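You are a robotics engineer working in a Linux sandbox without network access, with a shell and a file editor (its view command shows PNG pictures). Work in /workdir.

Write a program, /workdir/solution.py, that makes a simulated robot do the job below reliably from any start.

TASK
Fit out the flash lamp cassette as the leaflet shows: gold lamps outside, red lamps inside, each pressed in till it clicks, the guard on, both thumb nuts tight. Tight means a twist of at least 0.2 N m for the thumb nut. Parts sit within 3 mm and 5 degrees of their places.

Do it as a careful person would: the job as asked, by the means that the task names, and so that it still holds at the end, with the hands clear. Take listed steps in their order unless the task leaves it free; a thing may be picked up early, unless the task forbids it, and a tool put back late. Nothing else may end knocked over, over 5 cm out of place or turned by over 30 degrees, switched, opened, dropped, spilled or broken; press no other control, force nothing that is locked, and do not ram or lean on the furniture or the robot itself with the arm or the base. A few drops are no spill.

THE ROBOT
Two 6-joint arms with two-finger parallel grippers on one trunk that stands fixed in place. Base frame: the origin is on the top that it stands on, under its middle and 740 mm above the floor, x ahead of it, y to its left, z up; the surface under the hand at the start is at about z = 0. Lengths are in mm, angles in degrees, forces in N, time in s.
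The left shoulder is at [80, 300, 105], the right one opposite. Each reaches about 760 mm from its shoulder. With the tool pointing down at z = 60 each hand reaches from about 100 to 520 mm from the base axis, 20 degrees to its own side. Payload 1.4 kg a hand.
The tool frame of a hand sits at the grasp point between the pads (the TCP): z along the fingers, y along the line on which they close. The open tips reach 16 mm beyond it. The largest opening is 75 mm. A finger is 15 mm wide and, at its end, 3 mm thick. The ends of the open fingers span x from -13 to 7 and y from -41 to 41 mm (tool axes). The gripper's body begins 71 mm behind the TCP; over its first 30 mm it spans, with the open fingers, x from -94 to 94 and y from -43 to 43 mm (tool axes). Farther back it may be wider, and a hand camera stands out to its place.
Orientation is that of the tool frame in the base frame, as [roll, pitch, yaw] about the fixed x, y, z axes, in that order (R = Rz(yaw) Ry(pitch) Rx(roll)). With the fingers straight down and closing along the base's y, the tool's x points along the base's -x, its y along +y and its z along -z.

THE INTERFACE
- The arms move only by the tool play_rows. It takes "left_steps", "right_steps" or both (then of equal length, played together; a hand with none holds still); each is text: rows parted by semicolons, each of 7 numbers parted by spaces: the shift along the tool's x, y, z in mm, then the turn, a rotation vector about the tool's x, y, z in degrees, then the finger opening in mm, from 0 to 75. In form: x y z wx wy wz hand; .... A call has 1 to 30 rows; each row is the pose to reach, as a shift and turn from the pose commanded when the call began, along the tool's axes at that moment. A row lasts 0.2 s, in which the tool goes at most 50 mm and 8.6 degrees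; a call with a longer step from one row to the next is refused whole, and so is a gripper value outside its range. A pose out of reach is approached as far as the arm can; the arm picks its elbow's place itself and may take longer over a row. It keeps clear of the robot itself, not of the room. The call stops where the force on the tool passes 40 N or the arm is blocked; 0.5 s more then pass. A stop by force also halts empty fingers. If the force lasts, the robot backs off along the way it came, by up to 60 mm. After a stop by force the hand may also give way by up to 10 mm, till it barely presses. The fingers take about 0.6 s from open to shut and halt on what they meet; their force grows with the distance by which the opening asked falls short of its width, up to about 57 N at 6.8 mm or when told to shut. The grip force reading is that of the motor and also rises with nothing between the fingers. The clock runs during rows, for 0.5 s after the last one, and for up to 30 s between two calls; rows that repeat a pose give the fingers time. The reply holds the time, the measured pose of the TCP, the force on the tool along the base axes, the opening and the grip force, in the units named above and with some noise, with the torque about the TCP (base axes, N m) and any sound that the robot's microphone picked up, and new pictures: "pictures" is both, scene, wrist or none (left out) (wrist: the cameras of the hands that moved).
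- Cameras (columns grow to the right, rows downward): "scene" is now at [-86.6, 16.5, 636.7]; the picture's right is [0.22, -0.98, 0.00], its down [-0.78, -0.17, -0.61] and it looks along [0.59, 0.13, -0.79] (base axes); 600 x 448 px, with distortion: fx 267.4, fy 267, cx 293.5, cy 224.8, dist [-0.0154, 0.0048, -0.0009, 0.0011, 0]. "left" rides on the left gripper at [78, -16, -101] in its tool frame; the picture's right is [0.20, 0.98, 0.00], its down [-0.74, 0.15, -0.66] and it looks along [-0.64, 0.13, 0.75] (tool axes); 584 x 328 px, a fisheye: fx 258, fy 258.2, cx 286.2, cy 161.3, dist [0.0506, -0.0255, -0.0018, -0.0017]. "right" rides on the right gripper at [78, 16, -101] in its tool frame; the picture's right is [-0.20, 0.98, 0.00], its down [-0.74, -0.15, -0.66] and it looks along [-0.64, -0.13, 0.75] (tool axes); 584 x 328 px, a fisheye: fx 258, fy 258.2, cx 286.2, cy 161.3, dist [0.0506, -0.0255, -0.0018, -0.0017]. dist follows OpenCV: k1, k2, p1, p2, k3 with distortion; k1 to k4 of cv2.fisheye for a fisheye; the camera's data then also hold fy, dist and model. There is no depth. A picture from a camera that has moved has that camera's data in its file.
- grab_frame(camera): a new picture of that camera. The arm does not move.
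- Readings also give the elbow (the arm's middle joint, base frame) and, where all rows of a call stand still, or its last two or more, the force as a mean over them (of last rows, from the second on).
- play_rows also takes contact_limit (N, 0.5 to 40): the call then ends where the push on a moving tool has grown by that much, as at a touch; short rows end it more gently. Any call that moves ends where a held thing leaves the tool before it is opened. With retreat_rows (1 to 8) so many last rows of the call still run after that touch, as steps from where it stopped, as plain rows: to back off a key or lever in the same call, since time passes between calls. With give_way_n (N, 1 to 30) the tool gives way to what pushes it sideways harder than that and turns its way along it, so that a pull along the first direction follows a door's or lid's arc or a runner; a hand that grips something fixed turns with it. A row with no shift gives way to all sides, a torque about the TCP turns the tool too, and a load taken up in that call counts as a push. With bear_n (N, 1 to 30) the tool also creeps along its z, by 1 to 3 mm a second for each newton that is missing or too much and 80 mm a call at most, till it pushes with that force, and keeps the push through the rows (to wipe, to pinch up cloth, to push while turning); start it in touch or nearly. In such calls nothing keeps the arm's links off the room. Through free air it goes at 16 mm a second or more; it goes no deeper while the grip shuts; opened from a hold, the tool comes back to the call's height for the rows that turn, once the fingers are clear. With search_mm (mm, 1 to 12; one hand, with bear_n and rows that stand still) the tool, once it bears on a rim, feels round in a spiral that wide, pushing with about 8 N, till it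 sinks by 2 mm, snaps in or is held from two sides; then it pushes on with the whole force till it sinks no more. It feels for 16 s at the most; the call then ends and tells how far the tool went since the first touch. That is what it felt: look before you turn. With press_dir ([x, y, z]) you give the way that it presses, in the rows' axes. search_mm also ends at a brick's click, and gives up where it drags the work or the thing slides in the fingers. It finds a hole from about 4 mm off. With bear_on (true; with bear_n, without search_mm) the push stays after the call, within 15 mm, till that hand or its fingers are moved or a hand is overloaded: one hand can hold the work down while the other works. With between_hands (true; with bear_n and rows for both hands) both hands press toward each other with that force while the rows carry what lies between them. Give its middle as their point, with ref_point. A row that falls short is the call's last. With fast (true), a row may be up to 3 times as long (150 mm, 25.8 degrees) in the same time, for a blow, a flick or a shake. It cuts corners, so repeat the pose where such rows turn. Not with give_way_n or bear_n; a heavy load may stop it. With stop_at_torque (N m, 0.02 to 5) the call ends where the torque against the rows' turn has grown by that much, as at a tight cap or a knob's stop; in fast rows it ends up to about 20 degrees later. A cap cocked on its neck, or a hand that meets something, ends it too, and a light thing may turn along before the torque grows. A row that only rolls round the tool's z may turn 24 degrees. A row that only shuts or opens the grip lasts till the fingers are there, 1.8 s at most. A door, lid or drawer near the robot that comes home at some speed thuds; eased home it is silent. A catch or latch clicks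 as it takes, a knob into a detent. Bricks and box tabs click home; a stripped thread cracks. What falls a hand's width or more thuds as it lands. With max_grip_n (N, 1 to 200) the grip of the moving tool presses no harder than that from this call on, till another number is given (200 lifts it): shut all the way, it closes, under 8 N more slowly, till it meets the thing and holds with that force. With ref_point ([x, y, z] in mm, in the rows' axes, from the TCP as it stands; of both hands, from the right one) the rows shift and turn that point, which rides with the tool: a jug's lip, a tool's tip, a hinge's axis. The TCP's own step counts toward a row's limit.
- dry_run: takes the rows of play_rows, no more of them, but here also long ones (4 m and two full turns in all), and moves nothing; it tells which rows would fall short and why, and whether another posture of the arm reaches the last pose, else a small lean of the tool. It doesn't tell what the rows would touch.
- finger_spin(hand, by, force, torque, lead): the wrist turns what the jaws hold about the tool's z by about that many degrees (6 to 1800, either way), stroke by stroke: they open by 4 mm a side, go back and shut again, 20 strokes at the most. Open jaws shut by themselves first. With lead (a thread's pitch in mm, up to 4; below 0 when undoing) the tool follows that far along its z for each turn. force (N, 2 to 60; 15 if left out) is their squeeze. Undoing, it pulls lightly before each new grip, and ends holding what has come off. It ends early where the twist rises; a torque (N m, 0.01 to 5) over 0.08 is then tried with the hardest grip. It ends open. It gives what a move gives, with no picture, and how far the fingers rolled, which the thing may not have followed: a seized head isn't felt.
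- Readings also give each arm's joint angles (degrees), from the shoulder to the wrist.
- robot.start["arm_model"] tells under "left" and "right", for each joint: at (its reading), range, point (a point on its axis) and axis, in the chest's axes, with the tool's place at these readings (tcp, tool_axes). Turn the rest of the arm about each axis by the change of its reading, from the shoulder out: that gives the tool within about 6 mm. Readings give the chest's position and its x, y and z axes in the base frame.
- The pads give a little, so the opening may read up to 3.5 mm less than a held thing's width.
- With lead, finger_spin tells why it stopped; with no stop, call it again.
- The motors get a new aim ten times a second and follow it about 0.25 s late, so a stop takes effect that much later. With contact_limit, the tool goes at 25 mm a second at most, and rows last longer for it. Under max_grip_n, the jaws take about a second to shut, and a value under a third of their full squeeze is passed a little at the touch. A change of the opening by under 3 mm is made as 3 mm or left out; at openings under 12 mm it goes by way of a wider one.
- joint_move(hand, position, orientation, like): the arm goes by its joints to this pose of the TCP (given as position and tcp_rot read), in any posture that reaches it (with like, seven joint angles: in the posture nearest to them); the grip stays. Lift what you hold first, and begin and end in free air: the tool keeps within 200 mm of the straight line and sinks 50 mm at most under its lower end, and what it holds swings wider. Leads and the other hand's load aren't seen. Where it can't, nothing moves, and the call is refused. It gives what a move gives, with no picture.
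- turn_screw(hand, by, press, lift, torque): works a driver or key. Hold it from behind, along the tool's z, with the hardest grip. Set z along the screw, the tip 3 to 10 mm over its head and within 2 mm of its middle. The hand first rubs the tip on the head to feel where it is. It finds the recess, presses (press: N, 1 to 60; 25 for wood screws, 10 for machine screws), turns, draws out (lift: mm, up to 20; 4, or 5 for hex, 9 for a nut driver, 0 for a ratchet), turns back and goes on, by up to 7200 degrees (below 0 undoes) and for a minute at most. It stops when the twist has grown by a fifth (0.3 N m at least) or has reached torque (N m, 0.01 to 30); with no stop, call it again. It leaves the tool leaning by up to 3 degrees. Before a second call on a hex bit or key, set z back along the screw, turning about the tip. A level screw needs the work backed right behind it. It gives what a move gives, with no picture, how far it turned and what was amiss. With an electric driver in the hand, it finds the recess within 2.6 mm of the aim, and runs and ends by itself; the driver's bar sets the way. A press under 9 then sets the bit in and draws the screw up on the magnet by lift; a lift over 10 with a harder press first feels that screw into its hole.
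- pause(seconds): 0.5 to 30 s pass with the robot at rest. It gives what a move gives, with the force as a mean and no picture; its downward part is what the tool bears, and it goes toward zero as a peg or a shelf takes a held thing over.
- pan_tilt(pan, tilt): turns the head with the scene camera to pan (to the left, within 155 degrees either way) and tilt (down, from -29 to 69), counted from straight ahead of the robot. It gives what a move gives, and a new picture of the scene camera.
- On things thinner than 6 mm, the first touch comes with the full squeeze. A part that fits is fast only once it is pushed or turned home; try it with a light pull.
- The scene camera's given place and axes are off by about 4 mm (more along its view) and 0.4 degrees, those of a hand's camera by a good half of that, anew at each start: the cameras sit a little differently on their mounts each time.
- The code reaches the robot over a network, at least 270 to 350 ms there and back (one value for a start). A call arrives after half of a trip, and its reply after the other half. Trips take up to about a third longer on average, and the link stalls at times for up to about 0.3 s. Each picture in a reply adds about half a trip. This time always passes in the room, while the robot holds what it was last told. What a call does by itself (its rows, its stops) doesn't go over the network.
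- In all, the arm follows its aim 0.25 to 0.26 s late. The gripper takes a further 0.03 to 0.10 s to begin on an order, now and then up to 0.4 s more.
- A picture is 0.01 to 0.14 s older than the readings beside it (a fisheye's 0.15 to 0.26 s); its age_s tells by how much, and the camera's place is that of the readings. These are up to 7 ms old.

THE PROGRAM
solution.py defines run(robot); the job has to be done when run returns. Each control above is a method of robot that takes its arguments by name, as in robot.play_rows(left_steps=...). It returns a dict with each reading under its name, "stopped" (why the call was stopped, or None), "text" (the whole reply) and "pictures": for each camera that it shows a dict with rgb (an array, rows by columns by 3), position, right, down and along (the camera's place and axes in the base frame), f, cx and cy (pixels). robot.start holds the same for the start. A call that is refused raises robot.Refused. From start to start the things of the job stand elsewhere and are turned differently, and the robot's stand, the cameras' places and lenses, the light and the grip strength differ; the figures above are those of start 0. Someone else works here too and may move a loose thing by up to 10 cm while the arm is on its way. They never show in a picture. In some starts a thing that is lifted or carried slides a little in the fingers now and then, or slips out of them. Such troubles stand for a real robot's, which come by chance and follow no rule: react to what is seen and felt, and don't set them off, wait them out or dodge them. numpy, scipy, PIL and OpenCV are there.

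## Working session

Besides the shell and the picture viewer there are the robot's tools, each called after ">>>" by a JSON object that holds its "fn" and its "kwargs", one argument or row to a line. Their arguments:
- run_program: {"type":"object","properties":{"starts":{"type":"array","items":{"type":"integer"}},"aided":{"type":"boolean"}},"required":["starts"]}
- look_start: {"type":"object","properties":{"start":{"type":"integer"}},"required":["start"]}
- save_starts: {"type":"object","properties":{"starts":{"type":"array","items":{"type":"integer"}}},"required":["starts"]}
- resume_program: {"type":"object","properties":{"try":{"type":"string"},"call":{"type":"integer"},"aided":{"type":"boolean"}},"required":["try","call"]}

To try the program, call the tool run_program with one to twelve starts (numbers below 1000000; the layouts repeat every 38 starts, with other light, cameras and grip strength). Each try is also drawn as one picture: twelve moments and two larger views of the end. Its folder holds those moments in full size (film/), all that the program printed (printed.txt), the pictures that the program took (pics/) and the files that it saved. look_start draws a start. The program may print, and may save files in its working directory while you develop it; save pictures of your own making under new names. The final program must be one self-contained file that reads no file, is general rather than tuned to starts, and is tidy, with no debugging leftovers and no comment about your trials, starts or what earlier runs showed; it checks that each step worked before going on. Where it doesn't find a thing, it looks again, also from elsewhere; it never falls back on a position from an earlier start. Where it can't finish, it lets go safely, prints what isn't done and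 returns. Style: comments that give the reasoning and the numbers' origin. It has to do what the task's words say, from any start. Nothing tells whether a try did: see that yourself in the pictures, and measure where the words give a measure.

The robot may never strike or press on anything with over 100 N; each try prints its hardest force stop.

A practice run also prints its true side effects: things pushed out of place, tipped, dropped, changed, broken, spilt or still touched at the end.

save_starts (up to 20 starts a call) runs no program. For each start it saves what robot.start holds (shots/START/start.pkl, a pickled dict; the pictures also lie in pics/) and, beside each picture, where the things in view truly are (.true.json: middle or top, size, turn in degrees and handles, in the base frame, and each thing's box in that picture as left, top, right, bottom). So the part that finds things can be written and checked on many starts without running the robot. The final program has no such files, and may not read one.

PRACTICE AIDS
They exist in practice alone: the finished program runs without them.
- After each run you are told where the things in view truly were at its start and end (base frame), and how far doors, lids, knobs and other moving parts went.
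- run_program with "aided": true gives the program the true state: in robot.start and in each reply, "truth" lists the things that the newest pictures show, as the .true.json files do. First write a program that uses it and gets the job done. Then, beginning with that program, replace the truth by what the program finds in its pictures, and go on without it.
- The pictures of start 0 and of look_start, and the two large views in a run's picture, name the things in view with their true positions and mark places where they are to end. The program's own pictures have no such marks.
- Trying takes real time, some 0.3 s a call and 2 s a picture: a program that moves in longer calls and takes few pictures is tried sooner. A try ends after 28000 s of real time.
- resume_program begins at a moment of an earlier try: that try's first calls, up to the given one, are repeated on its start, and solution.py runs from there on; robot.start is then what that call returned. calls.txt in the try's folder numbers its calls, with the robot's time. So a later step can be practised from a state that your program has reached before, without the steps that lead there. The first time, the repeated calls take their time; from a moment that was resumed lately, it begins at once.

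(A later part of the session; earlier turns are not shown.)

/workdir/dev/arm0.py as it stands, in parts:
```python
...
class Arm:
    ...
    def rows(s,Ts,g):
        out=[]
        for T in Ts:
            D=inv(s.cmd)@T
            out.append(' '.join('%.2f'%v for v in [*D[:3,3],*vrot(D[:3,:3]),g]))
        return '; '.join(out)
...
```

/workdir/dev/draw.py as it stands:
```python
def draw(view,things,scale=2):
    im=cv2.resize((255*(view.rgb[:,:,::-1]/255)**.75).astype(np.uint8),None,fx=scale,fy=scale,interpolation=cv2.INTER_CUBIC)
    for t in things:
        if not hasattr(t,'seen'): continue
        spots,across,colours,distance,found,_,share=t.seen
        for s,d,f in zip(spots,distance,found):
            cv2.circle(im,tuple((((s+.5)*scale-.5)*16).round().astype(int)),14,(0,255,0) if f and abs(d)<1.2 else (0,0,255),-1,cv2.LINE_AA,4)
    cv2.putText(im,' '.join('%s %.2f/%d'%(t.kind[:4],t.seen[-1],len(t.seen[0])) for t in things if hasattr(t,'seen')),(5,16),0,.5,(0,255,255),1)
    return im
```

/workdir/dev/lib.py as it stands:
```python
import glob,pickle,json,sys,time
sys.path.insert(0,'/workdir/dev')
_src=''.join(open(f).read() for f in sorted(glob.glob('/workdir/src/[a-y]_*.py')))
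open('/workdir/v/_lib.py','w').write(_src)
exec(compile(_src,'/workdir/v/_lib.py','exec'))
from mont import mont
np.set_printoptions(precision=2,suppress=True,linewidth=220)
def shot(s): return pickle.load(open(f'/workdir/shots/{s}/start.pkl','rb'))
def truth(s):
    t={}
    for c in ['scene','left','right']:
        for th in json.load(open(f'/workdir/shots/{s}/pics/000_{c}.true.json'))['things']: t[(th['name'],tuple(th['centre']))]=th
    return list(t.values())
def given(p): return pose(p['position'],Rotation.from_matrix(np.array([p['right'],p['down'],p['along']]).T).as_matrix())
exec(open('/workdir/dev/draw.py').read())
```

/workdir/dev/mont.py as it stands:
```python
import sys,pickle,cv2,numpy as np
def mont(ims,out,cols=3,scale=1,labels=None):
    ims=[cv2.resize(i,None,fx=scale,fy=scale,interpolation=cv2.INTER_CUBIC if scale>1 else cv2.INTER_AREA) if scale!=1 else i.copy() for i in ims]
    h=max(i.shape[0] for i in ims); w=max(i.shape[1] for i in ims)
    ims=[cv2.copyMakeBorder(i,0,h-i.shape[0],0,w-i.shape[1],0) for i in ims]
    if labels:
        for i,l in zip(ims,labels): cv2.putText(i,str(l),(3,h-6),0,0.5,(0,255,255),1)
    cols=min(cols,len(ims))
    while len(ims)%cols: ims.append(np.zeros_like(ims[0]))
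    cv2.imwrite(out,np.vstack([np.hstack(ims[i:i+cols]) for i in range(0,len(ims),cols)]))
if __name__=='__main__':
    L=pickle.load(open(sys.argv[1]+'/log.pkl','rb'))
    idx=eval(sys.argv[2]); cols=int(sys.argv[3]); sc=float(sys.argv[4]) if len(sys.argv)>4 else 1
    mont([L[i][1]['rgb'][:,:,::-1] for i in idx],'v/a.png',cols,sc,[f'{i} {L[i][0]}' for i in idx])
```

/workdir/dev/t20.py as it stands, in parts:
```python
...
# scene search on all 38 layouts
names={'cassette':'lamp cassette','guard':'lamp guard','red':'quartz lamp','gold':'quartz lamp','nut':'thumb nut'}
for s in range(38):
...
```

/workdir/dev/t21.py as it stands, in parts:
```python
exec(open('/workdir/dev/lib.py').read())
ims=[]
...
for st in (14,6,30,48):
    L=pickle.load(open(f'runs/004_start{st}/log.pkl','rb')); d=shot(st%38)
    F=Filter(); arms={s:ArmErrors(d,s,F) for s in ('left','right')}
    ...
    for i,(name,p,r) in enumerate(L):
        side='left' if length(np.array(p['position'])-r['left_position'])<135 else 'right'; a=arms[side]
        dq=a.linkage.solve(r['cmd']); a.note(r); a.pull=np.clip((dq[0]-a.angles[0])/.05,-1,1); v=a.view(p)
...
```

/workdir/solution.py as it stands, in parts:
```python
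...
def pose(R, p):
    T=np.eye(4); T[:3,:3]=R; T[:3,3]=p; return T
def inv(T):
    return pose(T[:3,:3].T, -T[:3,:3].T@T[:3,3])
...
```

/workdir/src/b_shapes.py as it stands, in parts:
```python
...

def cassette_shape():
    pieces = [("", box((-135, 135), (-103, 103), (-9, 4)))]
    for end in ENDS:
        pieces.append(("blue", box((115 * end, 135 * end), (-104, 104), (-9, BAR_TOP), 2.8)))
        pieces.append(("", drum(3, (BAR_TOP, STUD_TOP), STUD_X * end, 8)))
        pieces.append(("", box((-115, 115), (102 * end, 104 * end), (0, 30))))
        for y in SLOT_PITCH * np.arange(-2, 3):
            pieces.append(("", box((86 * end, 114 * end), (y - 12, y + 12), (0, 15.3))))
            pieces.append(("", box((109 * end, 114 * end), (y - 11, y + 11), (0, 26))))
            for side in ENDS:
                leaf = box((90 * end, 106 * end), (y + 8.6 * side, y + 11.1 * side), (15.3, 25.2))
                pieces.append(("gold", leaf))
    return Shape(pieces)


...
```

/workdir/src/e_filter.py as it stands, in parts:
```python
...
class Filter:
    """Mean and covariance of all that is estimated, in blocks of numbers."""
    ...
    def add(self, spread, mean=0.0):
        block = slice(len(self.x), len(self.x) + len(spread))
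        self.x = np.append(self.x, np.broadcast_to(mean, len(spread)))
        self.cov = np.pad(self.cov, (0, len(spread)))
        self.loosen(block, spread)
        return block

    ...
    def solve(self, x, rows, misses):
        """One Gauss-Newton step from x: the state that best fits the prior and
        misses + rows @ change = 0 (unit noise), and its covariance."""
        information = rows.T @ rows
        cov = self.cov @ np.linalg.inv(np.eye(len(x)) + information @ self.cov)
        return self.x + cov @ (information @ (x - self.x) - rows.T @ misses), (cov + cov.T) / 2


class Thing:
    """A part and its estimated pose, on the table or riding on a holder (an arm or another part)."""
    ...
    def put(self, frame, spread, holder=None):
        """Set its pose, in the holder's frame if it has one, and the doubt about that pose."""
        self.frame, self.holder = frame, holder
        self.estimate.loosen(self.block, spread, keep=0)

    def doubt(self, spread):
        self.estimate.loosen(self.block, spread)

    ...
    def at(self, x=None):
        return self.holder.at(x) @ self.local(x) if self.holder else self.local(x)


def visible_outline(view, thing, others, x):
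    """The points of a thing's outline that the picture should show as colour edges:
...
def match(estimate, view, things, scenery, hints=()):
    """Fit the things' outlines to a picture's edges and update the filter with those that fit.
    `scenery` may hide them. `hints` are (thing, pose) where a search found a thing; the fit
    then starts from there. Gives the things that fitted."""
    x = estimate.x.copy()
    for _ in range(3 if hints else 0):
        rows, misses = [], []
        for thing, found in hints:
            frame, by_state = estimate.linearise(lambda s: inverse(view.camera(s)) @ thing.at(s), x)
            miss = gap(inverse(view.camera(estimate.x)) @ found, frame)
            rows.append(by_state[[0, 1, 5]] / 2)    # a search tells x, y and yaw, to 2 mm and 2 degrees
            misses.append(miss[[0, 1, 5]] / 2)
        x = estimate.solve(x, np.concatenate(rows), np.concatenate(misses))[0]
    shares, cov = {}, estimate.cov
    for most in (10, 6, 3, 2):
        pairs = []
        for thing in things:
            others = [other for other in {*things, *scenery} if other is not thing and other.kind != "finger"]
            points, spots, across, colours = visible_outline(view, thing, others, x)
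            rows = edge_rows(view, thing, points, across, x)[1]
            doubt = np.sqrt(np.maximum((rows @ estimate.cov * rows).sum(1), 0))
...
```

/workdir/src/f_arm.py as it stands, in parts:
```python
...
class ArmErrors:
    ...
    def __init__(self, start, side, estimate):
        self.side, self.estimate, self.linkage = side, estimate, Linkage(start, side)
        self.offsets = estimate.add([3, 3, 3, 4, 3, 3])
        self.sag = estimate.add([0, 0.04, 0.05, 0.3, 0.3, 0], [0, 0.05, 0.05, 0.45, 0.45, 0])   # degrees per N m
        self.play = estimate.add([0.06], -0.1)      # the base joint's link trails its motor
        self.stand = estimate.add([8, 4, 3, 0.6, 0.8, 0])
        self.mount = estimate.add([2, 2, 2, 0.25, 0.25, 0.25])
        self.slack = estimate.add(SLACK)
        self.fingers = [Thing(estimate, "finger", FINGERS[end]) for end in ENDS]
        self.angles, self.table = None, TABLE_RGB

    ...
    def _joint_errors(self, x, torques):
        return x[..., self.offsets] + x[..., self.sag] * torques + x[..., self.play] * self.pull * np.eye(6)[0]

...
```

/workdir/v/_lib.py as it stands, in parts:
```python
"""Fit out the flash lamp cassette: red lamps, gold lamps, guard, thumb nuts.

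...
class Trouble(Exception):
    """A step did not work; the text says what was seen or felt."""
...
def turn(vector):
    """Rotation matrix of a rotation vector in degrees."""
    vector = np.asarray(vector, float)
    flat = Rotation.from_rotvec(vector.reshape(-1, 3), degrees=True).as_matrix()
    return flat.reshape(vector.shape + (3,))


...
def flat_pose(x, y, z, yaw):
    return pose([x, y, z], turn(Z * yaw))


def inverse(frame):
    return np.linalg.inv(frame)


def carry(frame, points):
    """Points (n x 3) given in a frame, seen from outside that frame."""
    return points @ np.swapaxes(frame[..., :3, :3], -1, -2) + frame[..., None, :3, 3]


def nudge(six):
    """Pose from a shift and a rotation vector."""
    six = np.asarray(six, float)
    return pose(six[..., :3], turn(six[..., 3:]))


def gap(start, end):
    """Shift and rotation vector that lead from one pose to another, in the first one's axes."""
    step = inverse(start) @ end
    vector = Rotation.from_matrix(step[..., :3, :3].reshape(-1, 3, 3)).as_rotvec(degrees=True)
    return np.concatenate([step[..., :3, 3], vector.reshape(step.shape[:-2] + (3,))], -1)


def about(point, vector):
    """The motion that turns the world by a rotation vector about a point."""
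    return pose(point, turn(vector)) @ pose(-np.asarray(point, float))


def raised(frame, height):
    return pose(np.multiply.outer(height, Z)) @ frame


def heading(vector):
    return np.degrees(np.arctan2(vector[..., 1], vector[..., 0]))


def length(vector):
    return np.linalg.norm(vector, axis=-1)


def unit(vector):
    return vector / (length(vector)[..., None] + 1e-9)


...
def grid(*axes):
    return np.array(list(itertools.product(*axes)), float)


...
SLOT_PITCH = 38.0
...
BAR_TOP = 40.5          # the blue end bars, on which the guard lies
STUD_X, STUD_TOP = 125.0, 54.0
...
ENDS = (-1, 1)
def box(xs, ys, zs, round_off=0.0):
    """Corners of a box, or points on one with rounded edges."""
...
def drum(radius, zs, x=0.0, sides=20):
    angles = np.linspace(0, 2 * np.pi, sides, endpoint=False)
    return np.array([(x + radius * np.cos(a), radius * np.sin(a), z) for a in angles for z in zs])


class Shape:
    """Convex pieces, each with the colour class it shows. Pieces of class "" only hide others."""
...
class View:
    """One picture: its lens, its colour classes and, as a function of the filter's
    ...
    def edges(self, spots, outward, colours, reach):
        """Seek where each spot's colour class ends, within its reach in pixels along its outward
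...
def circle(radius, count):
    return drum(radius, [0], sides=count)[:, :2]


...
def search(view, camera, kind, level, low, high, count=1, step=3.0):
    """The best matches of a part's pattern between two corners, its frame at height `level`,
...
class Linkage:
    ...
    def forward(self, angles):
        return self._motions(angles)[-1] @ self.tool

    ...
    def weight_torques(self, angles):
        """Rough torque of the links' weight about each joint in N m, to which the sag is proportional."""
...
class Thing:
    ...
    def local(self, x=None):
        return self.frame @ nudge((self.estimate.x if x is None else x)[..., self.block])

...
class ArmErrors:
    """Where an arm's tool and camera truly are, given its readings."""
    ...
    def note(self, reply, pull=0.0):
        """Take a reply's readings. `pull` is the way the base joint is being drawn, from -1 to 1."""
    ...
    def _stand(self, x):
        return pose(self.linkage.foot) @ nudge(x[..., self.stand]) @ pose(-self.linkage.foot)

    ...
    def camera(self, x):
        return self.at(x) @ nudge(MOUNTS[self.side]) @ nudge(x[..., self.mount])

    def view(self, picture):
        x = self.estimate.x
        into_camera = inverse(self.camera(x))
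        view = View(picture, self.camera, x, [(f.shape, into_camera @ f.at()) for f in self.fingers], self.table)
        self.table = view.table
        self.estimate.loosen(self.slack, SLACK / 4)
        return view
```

View /workdir/v/a.png

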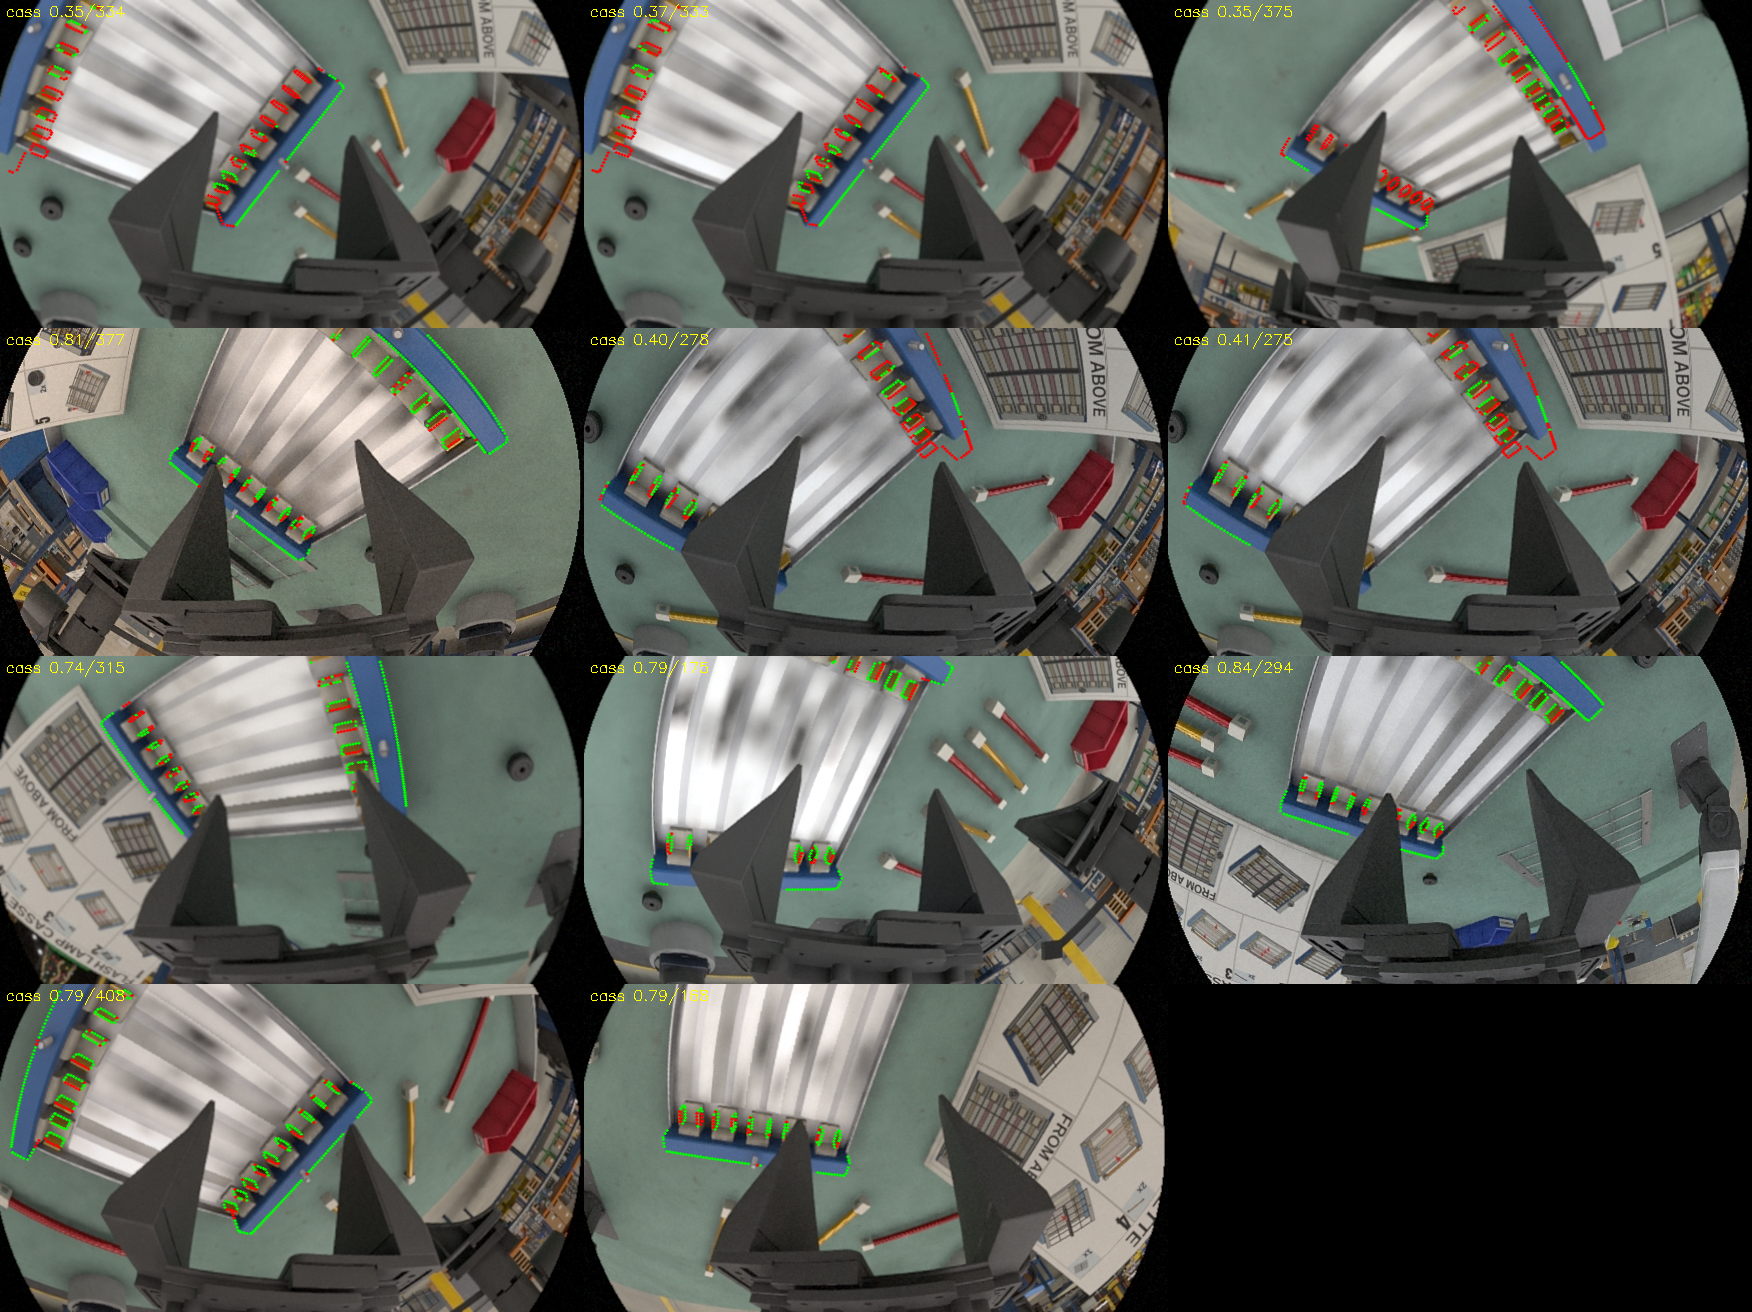

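```bash
cd /workdir && python3 - <<'E'
p='/workdir/src/e_filter.py'; s=open(p).read()
s=s.replace('''`hints` are (thing, pose) where a search found a thing; the fit
    then starts from there.''','''`hints` are (thing, pose in the camera's axes) as a search found
    them; the fit then starts from there.''')
s=s.replace('''            miss = gap(inverse(view.camera(estimate.x)) @ found, frame)
            rows.append(by_state[[0, 1, 5]] / 2)    # a search tells x, y and yaw, to 2 mm and 2 degrees
            misses.append(miss[[0, 1, 5]] / 2)
''','''            doubt = np.array([2, 2, 8, 3, 3, 2])    # a search tells x, y and yaw better than the rest
            rows.append(by_state / doubt[:, None])
            misses.append(gap(found, frame) / doubt)
''')
open(p,'w').write(s)
E
cat > dev/fitdims.py <<'E'
exec(open('/workdir/dev/lib.py').read())
import copy
def lock(F,v,cas,n=10):
    rng=np.random.default_rng(0); c=cas.at()[:2,3]; out=[]
    for x in [F.x,*rng.multivariate_normal(F.x,F.cov,n)]:
        C=v.camera(x); sc,f=search(v,C,'cassette',0,c-90,c+90,step=4)[0]
        if abs(gap(cas.at(),f)[5])>90: f=f@nudge([0,0,0,0,0,180])
        out.append((sc,inverse(C)@f))
    out.sort(key=lambda o:-o[0])
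    for sc,f in out[:3]:
        if match(F,v,[cas],[],[(cas,f)]): return True
def descend(p,cost,steps=(1,.5,.25),show=None):
    p=np.array(p,float); c=cost(p); print('start',c)
    for st in steps:
        for j in range(len(p)):
            for sg in (1,-1):
                moved=False
                while True:
                    q=p.copy(); q[j]+=sg*st; cq=cost(q)
                    if cq<c-1e-4: p,c,moved=q,cq,True
                    else: break
                if moved: break
        print(p,c,flush=True)
    return p
def edgecost(v,t,x,colour=None,others=()):
    pts,spots,across,col=visible_outline(v,t,others,x); d,f=v.edges(spots,across,col,np.full(len(pts),2.))
    m=np.ones(len(d),bool) if colour is None else col==colour
    return np.where(f,np.minimum(d*d,1.44),1.44)[m]
E
cat > dev/t22.py <<'E'
exec(open('/workdir/dev/fitdims.py').read())
items=[]
for st in (14,6,30,48):
    L=pickle.load(open(f'runs/004_start{st}/log.pkl','rb')); d=shot(st%38)
    F=Filter(); arms={s:ArmErrors(d,s,F) for s in ('left','right')}
    for a in arms.values(): a.note(d)
    cas=Thing(F,'cassette'); cas.put(L[0][2]['C'],[8,8,0,0,0,2]); seen=set()
    for i,(name,p,r) in enumerate(L):
        side='left' if length(np.array(p['position'])-r['left_position'])<135 else 'right'; a=arms[side]
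        dq=a.linkage.solve(r['cmd']); a.note(r); a.pull=np.clip((dq[0]-a.angles[0])/.05,-1,1); v=a.view(p)
        if side not in seen: match(F,v,a.fingers,[]); ok=lock(F,v,cas); print(st,side,ok,cas.seen[-1]); seen.add(side)
        else: ok=match(F,v,[cas],[])
        if ok and i%6==3:
            C=inverse(cas.at())@v.camera(F.x); v.camera=lambda x,C=C:C; items.append(v)
F=Filter(); cas=Thing(F,'cassette'); cas.put(np.eye(4),np.zeros(6))
def shape(p,b):
    x0,x1,yi0,yo0,z0,yi1,z1,yi2,yo2,z2,z3=p; bi,bo,by,bz,br=b
    pieces = [("", box((-135, 135), (-103, 103), (-9, 4)))]
    for end in ENDS:
        pieces.append(("blue", box((bi * end, bo * end), (-by, by), (-9, bz), br)))
        pieces.append(("", drum(3, (BAR_TOP, STUD_TOP), STUD_X * end, 8)))
        pieces.append(("", box((-115, 115), (102 * end, 104 * end), (0, 30))))
        for y in SLOT_PITCH * np.arange(-2, 3):
            pieces.append(("", box((86 * end, 114 * end), (y - 12, y + 12), (0, 15.3))))
            pieces.append(("", box((109 * end, 114 * end), (y - 11, y + 11), (0, 26))))
            for side in ENDS:
                pieces.append(("gold", np.array([(x*end,y+side*a,z) for x in (x0,x1) for a,z in ((yi0,z0),(yo0,z0),(yi1,z1),(yi2,z2),(yo2,z3))])))
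    return Shape(pieces)
b=[115,135,104,40.5,2.8]
def cost(p):
    cas.shape=shape(p,b); return np.concatenate([edgecost(v,cas,F.x,'gold') for v in items[::2]]).mean()
p=descend([90,106,8.6,10.6,15.3,8.5,22,10.5,12,26,25],cost,(1,.5,.25))
def cost(b):
    cas.shape=shape(p,b); return np.concatenate([edgecost(v,cas,F.x,'blue') for v in items]).mean()
b=descend(b,cost,(.5,.2))
E
timeout 570 python3 dev/t22.py
```

```text
14 left True 0.7009646302250804
14 right True 0.8058510638297872
6 left True 0.8358778625954199
6 right True 0.7602523659305994
30 left True 0.7885714285714286
30 right True 0.8668941979522184
48 left True 0.7728395061728395
48 right True 0.7469879518072289
start 0.5523385684837474
[ 90.  106.    8.6  10.6  15.3   8.5  22.   10.5  12.   27.   28. ] 0.4275887743398858
[ 90.5 106.    8.6  10.6  15.3   8.5  22.   10.5  12.   26.5  28.5] 0.4086149297037258
[ 90.25 106.     8.85  10.85  15.3    8.5   21.5   10.75  12.    26.5   28.5 ] 0.38981792982202446
start 0.22773819828305414
[115.  135.  104.   40.5   3.3] 0.2202011873989394
[115.  135.  104.2  40.5   3.3] 0.2196764348724438
```

```bash
cd /workdir && python3 - <<'E'
p='/workdir/src/b_shapes.py'; s=open(p).read()
s=s.replace('''                leaf = box((90 * end, 106 * end), (y + 8.6 * side, y + 11.1 * side), (15.3, 25.2))
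                pieces.append(("gold", leaf))
''','''                leaf = [(x * end, y + out * side, z) for x in (90.2, 106) for out, z in section]
                pieces.append(("gold", np.array(leaf)))
''').replace('''def cassette_shape():
''','''def cassette_shape():
    section = [(8.8, 15.3), (10.8, 15.3), (8.5, 21.5), (10.8, 26.5), (12, 28.5)]    # a flared brass leaf
''').replace("BAR_TOP), 2.8)","BAR_TOP), 3.2)")
open(p,'w').write(s)
E
cat > dev/t23.py <<'E'
exec(open('/workdir/dev/fitdims.py').read())
names={'guard':'lamp guard','red':'quartz lamp','gold':'quartz lamp','nut':'thumb nut'}
items={k:[] for k in names}; ims=[]
for run,st in (('003',0),('004',14),('004',6),('004',30),('004',48)):
    L=pickle.load(open(f'runs/{run}_start{st}/log.pkl','rb')); d=shot(st%38); TT=truth(st%38)
    F=Filter(); arms={s:ArmErrors(d,s,F) for s in ('left','right')}
    for a in arms.values(): a.note(d); match(F,a.view(d['pictures'][a.side]),a.fingers,[])
    c=[t for t in TT if t['name']=='lamp cassette'][0]
    cas=Thing(F,'cassette'); cas.put(flat_pose(*c['centre'][:2],0,c['yaw']),[.5,.5,0,0,0,.5]); seen=set()
    th={k:Thing(F,k) for k in names}
    for i,(name,p,r) in enumerate(L):
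        if p['model']!='fisheye' or name=='leaf': continue
        side='left' if length(np.array(p['position'])-r['left_position'])<135 else 'right'; a=arms[side]
        a.note(r); v=a.view(p)
        if side not in seen: 
            ok=lock(F,v,cas)
            if ok: seen.add(side)
            else: continue
        else: ok=match(F,v,[cas],[])
        C=v.camera(F.x)
        for k,t in th.items():
            lv=9 if k in('red','gold') else 0
            for sc,f in search(v,C,k,lv,C[:2,3]-220,C[:2,3]+220,2 if k!='guard' else 1):
                if sc<(.85 if k=='nut' else .5) or min(length(f[:2,3]-q['centre'][:2]) for q in TT if q['name']==names[k])>(100 if run=='003' else 20): continue
                G=copy.deepcopy((F.x,F.cov)); t.put(f,[4,4,0,0,0,0 if k=='nut' else 2])
                if match(F,v,[t],[cas]):
                    M=inverse(t.at())@v.camera(F.x); items[k].append((p,v.table,v.usable,M,length(M[:3,3]),t.seen[-1]))
                elif len(ims)<12: ims.append(draw(v,[t],1))
                F.x,F.cov=G
for k in items: 
    items[k].sort(key=lambda i:i[4]); print(k,len(items[k]),[(int(i[4]),round(i[5],2)) for i in items[k][:14]]); items[k]=items[k][:16]
pickle.dump(items,open('v/items.pkl','wb'))
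if ims: mont(ims,'v/a.png',3)
E
timeout 570 python3 dev/t23.py
```

```text
guard 4 [(175, np.float64(0.92)), (196, np.float64(0.74)), (238, np.float64(0.9)), (251, np.float64(0.83))]
red 28 [(199, np.float64(0.69)), (220, np.float64(0.92)), (226, np.float64(0.83)), (228, np.float64(0.95)), (243, np.float64(0.94)), (243, np.float64(0.94)), (256, np.float64(0.91)), (265, np.float64(0.94)), (266, np.float64(0.89)), (269, np.float64(0.92)), (269, np.float64(0.93)), (270, np.float64(0.84)), (274, np.float64(0.86)), (280, np.float64(0.95))]
gold 11 [(217, np.float64(0.95)), (222, np.float64(0.87)), (251, np.float64(0.96)), (263, np.float64(0.95)), (266, np.float64(0.9)), (278, np.float64(0.9)), (309, np.float64(0.86)), (324, np.float64(0.95)), (334, np.float64(0.76)), (335, np.float64(0.76)), (358, np.float64(0.93))]
nut 62 [(180, np.float64(1.0)), (215, np.float64(0.78)), (225, np.float64(0.94)), (226, np.float64(0.85)), (234, np.float64(1.0)), (234, np.float64(1.0)), (237, np.float64(1.0)), (237, np.float64(1.0)), (242, np.float64(0.59)), (244, np.float64(0.72)), (244, np.float64(0.79)), (245, np.float64(1.0)), (246, np.float64(1.0)), (247, np.float64(1.0))]
```

```bash
cd /workdir && cat > src/g_motion.py <<'E'


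class Arm(ArmErrors):
    """Moves one arm to true poses."""

    ROW_MM, ROW_DEGREES, MOST_ROWS = 45.0, 8.0, 30      # a little inside play_rows' limits

    def __init__(self, robot, side, estimate):
        super().__init__(robot.start, side, estimate)
        self.robot, self.opening = robot, 75.0
        self.note(robot.start)
        self.command = self.read
        self.reply = robot.start

    def angles_for(self, tool):
        """The joint readings at which the tool truly is at this pose."""
        x = self.estimate.x
        tool = inverse(self._stand(x)) @ tool
        angles = self.linkage.solve(tool)
        if np.isnan(angles).any():
            raise Trouble(f"a pose is out of the {self.side} arm's reach")
        angles -= x[self.offsets] + x[self.sag] * self.linkage.weight_torques(angles)
        keep = np.exp(-length(angles - self.angles) / 60)
        slack = self.linkage.forward(angles) @ inverse(nudge(keep * x[self.slack]))
        return np.where(np.isnan(self.linkage.solve(slack)), angles, self.linkage.solve(slack))

    def room(self, tools):
        """Degrees left to the nearest limit at these poses. Both count: the controller's,
        which go by the readings, and the joints' hard stops, which do not."""
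        x = self.estimate.x
        angles = self.linkage.solve(inverse(self._stand(x)) @ tools)
        return np.minimum(self.linkage.room(angles), self.linkage.room(angles - x[self.offsets]))

    def take(self, reply, trust=0.0):
        """Take a reply. Rows count from the commanded pose, which is not reported. Moving our
        idea of it toward the reading also makes each move undo most of the last one's lag."""
        aim = self.linkage.solve(self.command)[0]
        self.note(reply)
        self.pull = np.clip(np.nan_to_num(aim - self.angles[0]) / 0.15, -1, 1)
        self.command = self.read @ nudge(trust * gap(self.read, self.command))
        self.reply = reply
        return reply

    def play(self, poses, opening=None, look=False, **options):
        """Play read poses as rows. Gives the last reply."""
        self.opening = self.opening if opening is None else opening
        for first in range(0, len(poses), self.MOST_ROWS):
            part = poses[first:first + self.MOST_ROWS]
            last = first + self.MOST_ROWS >= len(poses)
            options[self.side + "_steps"] = "; ".join(
                " ".join(f"{value:.2f}" for value in (*row, self.opening)) for row in gap(self.command, np.array(part)))
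            reply = self.robot.play_rows(pictures="wrist" if look and last else "none", **options)
            self.command = part[-1]
            diverted = reply["stopped"] or "bear_n" in options
            self.take(reply, trust=0.0 if diverted else 0.3 if last else 1.0)
            trace(self, reply, options)  # DEV
            if reply["stopped"]:
                break
        return reply

    def rows_along(self, poses, speed=1.0):
        """Rows that follow a finely given path, as fast as allowed, easing in and out."""
        steps = gap(poses[:-1], poses[1:])
        cost = np.cumsum(np.maximum(length(steps[:, :3]) / self.ROW_MM, length(steps[:, 3:]) / self.ROW_DEGREES)) / speed
        pace = np.r_[0.5, np.ones(int(cost[-1])), 0.5]
        marks = np.cumsum(pace) / pace.sum() * cost[-1]
        places = np.interp(marks, np.r_[0, cost], np.arange(len(poses)))
        before = np.minimum(places.astype(int), len(steps) - 1)
        return list(poses[before] @ nudge(steps[before] * (places - before)[:, None]))

    def dither(self, angles):
        """Friction holds the joints up to half a degree short. A fading shake lets them
        settle on the command, to about half a millimetre at the tool."""
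        shake = 0.6 * np.linspace(1, 0.15, 8) * np.resize([1, -1], 8)
        return list(self.linkage.forward(angles + np.outer(shake, [1, 1, -1, 1, 1, 1])))

    def line_to(self, tool, speed=1.0):
        share = np.linspace(0, 1, 12)[:, None]
        goal = self.linkage.forward(self.angles_for(tool))
        return self.rows_along(self.command @ nudge(share * gap(self.command, goal)), speed)

    def slide(self, tool, speed=0.5, settle=False, **options):
        """Go in a straight line."""
        rows = self.line_to(tool, speed)
        shake = self.dither(self.linkage.solve(rows[-1])) if settle else []
        return self.play(rows + shake + [rows[-1]] * 2, **options)

    def swing(self, *postures, speed=1.0, settle=False, **options):
        """Go by the joints through the postures."""
        postures = [self.angles, *postures]
        path = np.concatenate([np.linspace(a, b, 25) for a, b in zip(postures, postures[1:])])
        poses = self.linkage.forward(path)
        poses[0] = self.command
        rows = self.rows_along(poses, speed)
        shake = self.dither(postures[-1]) if settle else []
        return self.play(rows + shake + [rows[-1]] * 2, **options)

    def stay(self, rows=2, **options):
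        return self.play([self.command] * rows, **options)

    def press(self, force, rows, **options):
        """Creep straight down until the tool pushes with this force."""
        down = [round(float(value), 3) for value in -self.at()[2, :3]]
        return self.stay(rows, bear_n=force, press_dir=down, **options)

    def picture(self):
        """The hand camera's view, from the last reply if that has one."""
        pictures = self.reply.get("pictures") or {}
        if self.side not in pictures:
            pictures = self.robot.grab_frame(camera=self.side)["pictures"]
        return self.view(pictures[self.side])


def hand_pose(place, yaw, pitch=0.0, roll=0.0):
    """Fingers down and the camera looking toward `yaw`; then the tips swung that way by
    `pitch` and to the left by `roll`."""
    swing = turn(np.multiply.outer(yaw, Z)) @ turn(np.multiply.outer(roll, X)) @ turn(np.multiply.outer(pitch, -Y))
    return pose(place, swing @ np.diag([-1.0, 1, -1]))
E
cat > dev/devtools.py <<'E'


import pickle, time, os
np.set_printoptions(precision=1, suppress=True, linewidth=220)
_LOG = open('log.txt', 'w', buffering=1); _PICS = []
def log(*a): print(*a, file=_LOG)
def trace(arm, reply, options):
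    s = arm.side; T = arm.at()
    opts = {k: v for k, v in options.items() if not k.endswith('_steps') and k != 'press_dir'}
    n = options.get(s + '_steps', '').count(';') + 1
    snd = {k: v for k, v in reply.items() if 'sound' in k or 'heard' in k}
    log('  [%6.1f] %s %2d' % (reply['time'], s[0], n), T[:3, 3], 'F', np.array(reply.get(s + '_mean force', reply[s + '_force'])), 'w %.1f g %.0f' % (arm.width, reply[s + '_grasp_force']), opts or '', reply['stopped'] or '', snd or '')
def keep(view, things, tag=''):
    im = cv2.resize((255 * (view.rgb[:, :, ::-1] / 255) ** .75).astype(np.uint8), None, fx=2, fy=2, interpolation=cv2.INTER_CUBIC)
    for t in things:
        if not hasattr(t, 'seen'): continue
        spots, across, colours, distance, found, _, share = t.seen
        for s, d, f in zip(spots, distance, found):
            cv2.circle(im, tuple((((s + .5) * 2 - .5) * 16).round().astype(int)), 14, (0, 255, 0) if f and abs(d) < 1.2 else (0, 0, 255), -1, cv2.LINE_AA, 4)
    text = '%03d %s ' % (len(_PICS), tag) + ' '.join('%s %.2f/%d' % (t.kind[:4], t.seen[-1], len(t.seen[0])) for t in things if hasattr(t, 'seen'))
    cv2.putText(im, text, (5, im.shape[0] - 10), 0, .8, (0, 255, 255), 2)
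    cv2.imwrite('k%03d.jpg' % len(_PICS), im, [cv2.IMWRITE_JPEG_QUALITY, 88]); log('  pic', text)
    _PICS.append(None)
E
cat > dev/x_common.py <<'E'


def true_things(reply, name):
    T = reply.get('truth')
    T = T['things'] if isinstance(T, dict) and 'things' in T else T
    if isinstance(T, dict): T = [t for v in T.values() for t in (v['things'] if isinstance(v, dict) else v)]
    return [t for t in (T or []) if t['name'] == name]
def lock(F,v,cas,n=10):
    rng=np.random.default_rng(0); c=cas.at()[:2,3]; out=[]
    for x in [F.x,*rng.multivariate_normal(F.x,F.cov,n)]:
        C=v.camera(x); sc,f=search(v,C,'cassette',0,c-90,c+90,step=4)[0]
        if abs(gap(cas.at(),f)[5])>90: f=f@nudge([0,0,0,0,0,180])
        out.append((sc,inverse(C)@f))
    out.sort(key=lambda o:-o[0])
    for sc,f in out[:3]:
        if match(F,v,[cas],[],[(cas,f)]): return True
class X0:
    def __init__(s, robot):
        s.r=robot; s.F=Filter(); s.arms={k:Arm(robot,k,s.F) for k in ('left','right')}; s.cas=Thing(s.F,'cassette'); s.scenery=[s.cas]
        p=robot.start['pictures']['scene']; C=pose(p['position'],Rotation.from_matrix(np.array([p['right'],p['down'],p['along']]).T).as_matrix())
        s.sv=View(p,lambda x:C,None); s.C=C
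        s.cas.put(search(s.sv,C,'cassette',0,(150,-300),(550,400))[0][1],[8,8,0,0,0,2])
        for a in s.arms.values(): match(s.F,a.picture(),a.fingers,[])
    def see(s,a,things,tag='',hints=()):
        v=a.picture(); ok=match(s.F,v,things,s.scenery,hints); keep(v,things,tag); 
        _PICS[-1]=dict(pic=a.reply['pictures'].get(a.side),tag=tag,table=v.table,usable=v.usable>.5,rel=[(t.kind,inverse(t.at())@v.camera(s.F.x)) for t in things],tool=a.at())
        return len(ok)==len(things)
    def calibrate(s,a):
        c=s.cas.at()[:3,3]; az=heading(c-a.linkage.foot); first=True
        for dyaw,pitch,z,back in ((0,15,200,90),(-50,10,150,60),(50,10,130,60)):
            for extra in range(0,300,20):
                u=turn(Z*az)@X; T=hand_pose(c-u*(back+extra)+Z*z,az+dyaw,0); T=about(T[:3,3],np.cross(u,Z)*(pitch+extra/8))@T
                if a.room(T)>8: break
            a.swing(a.angles_for(T),look=True,settle=True)
            if first: v=a.picture(); first=not lock(s.F,v,s.cas); keep(v,[s.cas],'lock')
            else: s.see(a,[s.cas],'cal')
        log('offsets',s.F.x[a.offsets],'stand',s.F.x[a.stand],'mount',s.F.x[a.mount])
    def refind(s,a,t,level,r=60):
        v=a.picture(); C=v.camera(s.F.x); c=t.at()[:2,3]; sc,f=search(v,C,t.kind,level,c-r,c+r)[0]
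        if abs(gap(t.at(),f)[5])>90 and t.kind!='nut': f=f@nudge([0,0,0,0,0,180])
        t.put(f,[4,4,0,0,0,2]); log('found %.2f'%sc,f[:3,3]); return s.see(a,[t],'find')
    def done(s): pickle.dump(_PICS,open('pics.pkl','wb'))
def tr(a,name,near):
    L=true_things(a.reply,name)
    if not L: return None
    t=min(L,key=lambda t:length(np.array(t['centre'])-near)); return t['centre'],t['yaw'],t['tilt'],t['foot_top_z']
E
cat > dev/x1.py <<'E'


def run(robot):
    s=X0(robot); a=s.arms['right']; F=s.F; cas=s.cas
    s.calibrate(a)
    lamps=search(s.sv,s.C,'red',9,(100,-500),(600,100),3)
    for n,(slot,off) in enumerate(((0,35),)):
        lamp=Thing(F,'red'); f=lamps[n][1]
        if f[1,0]<0: f=f@nudge([0,0,0,0,0,180])
        lamp.put(f,[8,8,0,0,0,3]); s.scenery.append(lamp)
        flip=nudge([0,0,0,0,0,180*(cas.at()[1,0]<0)])
        seat=lambda: cas.at()@pose([0,slot*SLOT_PITCH,SEAT_Z])@flip
        for pitch in range(0,35,3):
            G=hand_pose([-off,0,0],0,pitch); low=carry(G,grid((-5,6),[0],[TIP]))[:,2].min(); G=raised(G,-7.5-low)
            if min(a.room(raised(seat()@G,np.array([0,40.]))).min(),a.room(raised(lamp.at()@G,np.array([0,40.]))).min())>4: break
        log('pitch',pitch)
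        a.swing(a.angles_for(raised(lamp.at()@G,90)@nudge([40,0,0,0,0,0])),look=True,settle=True,opening=75); s.refind(a,lamp,9)
        a.slide(raised(lamp.at()@G,22),look=True,settle=True,opening=34); s.see(a,[lamp],'hover')
        a.slide(raised(lamp.at()@G,0),look=True); s.see(a,[lamp],'down'); log('miss',gap(lamp.at()@G,a.at()))
        a.stay(5,opening=0,look=True); log(a.reply['text']); log({k:v for k,v in a.reply.items() if k not in('pictures','text','truth')})
        h=inverse(a.at())@lamp.at(); lamp.put(h,[1,2,1,3,1,2],a); s.see(a,[lamp],'gripped'); log('in hand',gap(inverse(G),lamp.local()))
        a.slide(raised(a.at(),70),look=True); lamp.doubt([1,.3,.5,2,1,.5]); s.see(a,[lamp],'lifted'); log('in hand',gap(inverse(G),lamp.local()),tr(a,'quartz lamp',lamp.at()[:3,3]),lamp.at()[:3,3])
        a.swing(a.angles_for(raised(seat(),60)@inverse(lamp.local())),look=True,settle=True)
        for h in (35,18,18,11):
            lamp.doubt([.5,.1,.2,1,.3,.2]); s.see(a,[cas,lamp],'over'); log('in hand',gap(inverse(G),lamp.local()),'to seat',gap(seat(),lamp.at()),tr(a,'quartz lamp',lamp.at()[:3,3]))
            a.slide(raised(seat(),h)@inverse(lamp.local()),look=True,settle=h>30)
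        for force in (0,2,5,8,12,16,20,25,30):
            if force: a.press(force,8,look=True); log(a.reply['text'][:600])
            lamp.doubt([.5,.2,.5,1,1,.3]); cas.doubt([.3,.3,0,0,0,.1]); s.see(a,[cas,lamp],'press%d'%force); log('in hand',gap(inverse(G),lamp.local()),'to seat',gap(seat(),lamp.at()),tr(a,'quartz lamp',lamp.at()[:3,3]),tr(a,'lamp cassette',cas.at()[:3,3]))
        a.stay(4,opening=22,look=True); lamp.put(seat(),[1,1,2,2,1,1])
        a.slide(raised(a.at(),70),look=True); s.see(a,[cas,lamp],'after'); log('to seat',gap(seat(),lamp.at()),tr(a,'quartz lamp',lamp.at()[:3,3]))
    s.done()
E
cat > dev/xb.sh <<'E'
cd /workdir; cat src/[a-g]_*.py dev/devtools.py dev/x_common.py dev/$1.py > solution.py
E
bash dev/xb.sh x1; python3 -c "import ast;ast.parse(open('/workdir/solution.py').read())"
```

```text
(no output)
```

>>> {"fn": "run_program", "kwargs": {
  "starts": [2],
  "aided": true
}}

```text
start 2: the program crashed; ended at 0 s after 0 calls; force stops 0; side effects: none; picture: runs/008_start2/film.png
truly, at the start (base frame, mm): lamp cassette middle [421.0, 67.0, 27.0], turned -90.0 degrees; lamp guard middle [300.0, 484.0, 10.0], turned -74.0 degrees; quartz lamp middle [337.0, -203.0, 9.0], turned -89.0 degrees; quartz lamp middle [189.0, -125.0, 9.0], turned 91.0 degrees; quartz lamp middle [391.0, -221.0, 9.0], turned -87.0 degrees; quartz lamp middle [558.0, -302.0, 9.0], turned 112.0 degrees; quartz lamp middle [472.0, -220.0, 9.0], turned 94.0 degrees; thumb nut middle [253.0, 172.0, 9.0], turned 168.0 degrees; thumb nut middle [307.0, 264.0, 9.0], turned -12.0 degrees; leaflet middle [703.0, 189.0, 133.0], turned -92.0 degrees; terminal block middle [718.0, -450.0, 12.0], turned 91.0 degrees; parts bin middle [719.0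, -460.0, 38.0], turned -86.0 degrees
truly, at the end (base frame, mm): lamp cassette middle [421.0, 67.0, 27.0], turned -90.0 degrees; lamp guard middle [300.0, 484.0, 10.0], turned -74.0 degrees; quartz lamp middle [337.0, -203.0, 9.0], turned -89.0 degrees; quartz lamp middle [189.0, -125.0, 9.0], turned 91.0 degrees; quartz lamp middle [391.0, -221.0, 9.0], turned -87.0 degrees; quartz lamp middle [558.0, -302.0, 9.0], turned 112.0 degrees; quartz lamp middle [472.0, -220.0, 9.0], turned 94.0 degrees; thumb nut middle [253.0, 172.0, 9.0], turned 168.0 degrees; thumb nut middle [307.0, 264.0, 9.0], turned -12.0 degrees; leaflet middle [703.0, 189.0, 133.0], turned -92.0 degrees; terminal block middle [718.0, -450.0, 12.0], turned 91.0 degrees; parts bin middle [719.0, -460.0, 38.0], turned -86.0 degrees
Traceback (most recent call last):
  File "solution.py", line 867, in run
    s.calibrate(a)
    ~~~~~~~~~~~^^^
  File "solution.py", line 850, in calibrate
    a.swing(a.angles_for(T),look=True,settle=True)
    ~~~~~~~^^^^^^^^^^^^^^^^^^^^^^^^^^^^^^^^^^^^^^^
  File "solution.py", line 771, in swing
    return self.play(rows + shake + [rows[-1]] * 2, **options)
           ~~~~~~~~~^^^^^^^^^^^^^^^^^^^^^^^^^^^^^^^^^^^^^^^^^^
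TypeError: 'slice' object is not callable
```

```bash
cd /workdir && sed -i 's/self\.play = /self.lash = /; s/x\[\.\.\., self\.play\]/x[..., self.lash]/' src/f_arm.py && bash dev/xb.sh x1; wc -l src/*; python3 -m pyflakes solution.py 2>&1 | head -3; cat > dev/fake.py <<'E'
# kinematics-only stand-in for the robot, to catch crashes: pictures are the start's
import pickle,sys,numpy as np,runpy,os
from scipy.spatial.transform import Rotation as R
class Fake:
    class Refused(Exception): pass
    def __init__(s,n):
        s.start=pickle.load(open(f'/workdir/shots/{n}/start.pkl','rb')); s.st=dict(s.start); s.st['stopped']=None; s.st['text']=''; s.n=0
    def play_rows(s,pictures='none',**k):
        for side in ('left','right'):
            if side+'_steps' in k:
                rows=np.array([[float(v) for v in r.split()] for r in k[side+'_steps'].split(';')]); assert len(rows)<=30
                d=np.diff(np.r_[np.zeros((1,7)),rows],axis=0); assert np.linalg.norm(d[:,:3],axis=1).max()<=50,d
                Rs=R.from_rotvec(np.r_[np.zeros((1,3)),rows[:,3:6]],degrees=True); assert np.degrees((Rs[:-1].inv()*Rs[1:]).magnitude()).max()<=(25.8 if k.get('fast') else 8.6)
                r0=R.from_euler('xyz',s.st[side+'_tcp_rot'],degrees=True)
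                s.st[side+'_position']=list(np.array(s.st[side+'_position'])+r0.apply(rows[-1,:3])); s.st[side+'_tcp_rot']=list((r0*Rs[-1]).as_euler('xyz',degrees=True)); s.st[side+'_gripper_width']=rows[-1,6]
                s.st['time']+=len(rows)*.2+.8
        s.n+=1; return dict(s.st)
    def __getattr__(s,n): return lambda **k: dict(s.st)
os.chdir('/workdir/v'); f=Fake(int(sys.argv[1])); runpy.run_path('/workdir/solution.py')['run'](f); print('ok',f.n,f.st['time'])
E
python3 dev/fake.py 2
```

```text
   96 src/a_geometry.py
  133 src/b_shapes.py
  173 src/c_vision.py
   75 src/d_linkage.py
  139 src/e_filter.py
   59 src/f_arm.py
  118 src/g_motion.py
  793 total
python3.13: No module named pyflakesTraceback (most recent call last):
  File "/workdir/dev/fake.py", line 19, in <module>
    os.chdir('/workdir/v'); f=Fake(int(sys.argv[1])); runpy.run_path('/workdir/solution.py')['run'](f); print('ok',f.n,f.st['time'])
                                                      ~~~~~~~~~~~~~~~~~~~~~~~~~~~~~~~~~~~~~~~~~~~~~^^^
  File "/workdir/solution.py", line 893, in run
    a.slide(raised(a.at(),70),look=True); s.see(a,[cas,lamp],'after'); log('to seat',gap(seat(),lamp.at()),tr(a,'quartz lamp',lamp.at()[:3,3]))
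    ~~~~~~~^^^^^^^^^^^^^^^^^^^^^^^^^^^^^
  File "/workdir/solution.py", line 759, in slide
    rows = self.line_to(tool, speed)
  File "/workdir/solution.py", line 754, in line_to
    goal = self.linkage.forward(self.angles_for(tool))
                                ~~~~~~~~~~~~~~~^^^^^^
  File "/workdir/solution.py", line 696, in angles_for
    raise Trouble(f"a pose is out of the {self.side} arm's reach")
<run_path>.Trouble: a pose is out of the right arm's reach
```

```bash
cd /workdir && python3 - <<'E'
p='/workdir/src/g_motion.py'; s=open(p).read()
s=s.replace('''    def take(self, reply''','''    def near(self, tool, lean_cost=3.0):
        """The pose nearest to this one that the arm reaches with ease: drawn in or out, and
        with the tips leaned outward. A degree of lean counts as `lean_cost` mm."""
        out = unit((tool[:3, 3] - self.linkage.foot) * (1, 1, 0))
        draws, leans = grid(range(-80, 300, 5), range(0, 50, 2)).T
        poses = pose(np.outer(-draws, out)) @ about(tool[:3, 3], np.outer(leans, np.cross(out, Z))) @ tool
        cost = np.hypot(draws, lean_cost * leans) + 1000 * np.maximum(4 - self.room(poses), 0)
        return poses[cost.argmin()]

    def take(self, reply''')
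open(p,'w').write(s)
p='/workdir/dev/x1.py'; s=open(p).read()
s=s.replace("a.slide(raised(a.at(),70)","a.slide(a.near(raised(a.at(),70))").replace("a.angles_for(raised(seat(),60)@inverse(lamp.local()))","a.angles_for(a.near(raised(seat(),60)@inverse(lamp.local())))").replace("a.angles_for(raised(lamp.at()@G,90)@nudge([40,0,0,0,0,0]))","a.angles_for(a.near(raised(lamp.at()@G,90)@nudge([40,0,0,0,0,0])))")
open(p,'w').write(s)
E
bash dev/xb.sh x1; python3 dev/fake.py 2
```

```text
ok 24 69.0
```

>>> {"fn": "run_program", "kwargs": {
  "starts": [2],
  "aided": true
}}

```text
start 2: the program ran to its end; ended at 72 s after 23 calls; force stops 0; side effects: cassette pan is still touched; picture: runs/009_start2/film.png
truly, at the start (base frame, mm): lamp cassette middle [421.0, 67.0, 27.0], turned -90.0 degrees; lamp guard middle [300.0, 484.0, 10.0], turned -74.0 degrees; quartz lamp middle [337.0, -203.0, 9.0], turned -89.0 degrees; quartz lamp middle [189.0, -125.0, 9.0], turned 91.0 degrees; quartz lamp middle [391.0, -221.0, 9.0], turned -87.0 degrees; quartz lamp middle [558.0, -302.0, 9.0], turned 112.0 degrees; quartz lamp middle [472.0, -220.0, 9.0], turned 94.0 degrees; thumb nut middle [253.0, 172.0, 9.0], turned 168.0 degrees; thumb nut middle [307.0, 264.0, 9.0], turned -12.0 degrees; leaflet middle [703.0, 189.0, 133.0], turned -92.0 degrees; terminal block middle [718.0, -450.0, 12.0], turned 91.0 degrees; parts bin middle [719.0, -460.0, 38.0], turned -86.0 degrees
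truly, at the end (base frame, mm): lamp cassette middle [421.0, 67.0, 27.0], turned -90.0 degrees; lamp guard middle [300.0, 484.0, 10.0], turned -74.0 degrees; quartz lamp middle [337.0, -203.0, 9.0], turned -89.0 degrees; quartz lamp middle [127.0, -166.0, 9.0], turned 90.0 degrees; quartz lamp middle [391.0, -221.0, 9.0], turned -87.0 degrees; quartz lamp middle [558.0, -302.0, 9.0], turned 112.0 degrees; quartz lamp middle [472.0, -220.0, 9.0], turned 94.0 degrees; thumb nut middle [253.0, 172.0, 9.0], turned 168.0 degrees; thumb nut middle [307.0, 264.0, 9.0], turned -12.0 degrees; leaflet middle [703.0, 189.0, 133.0], turned -92.0 degrees
```

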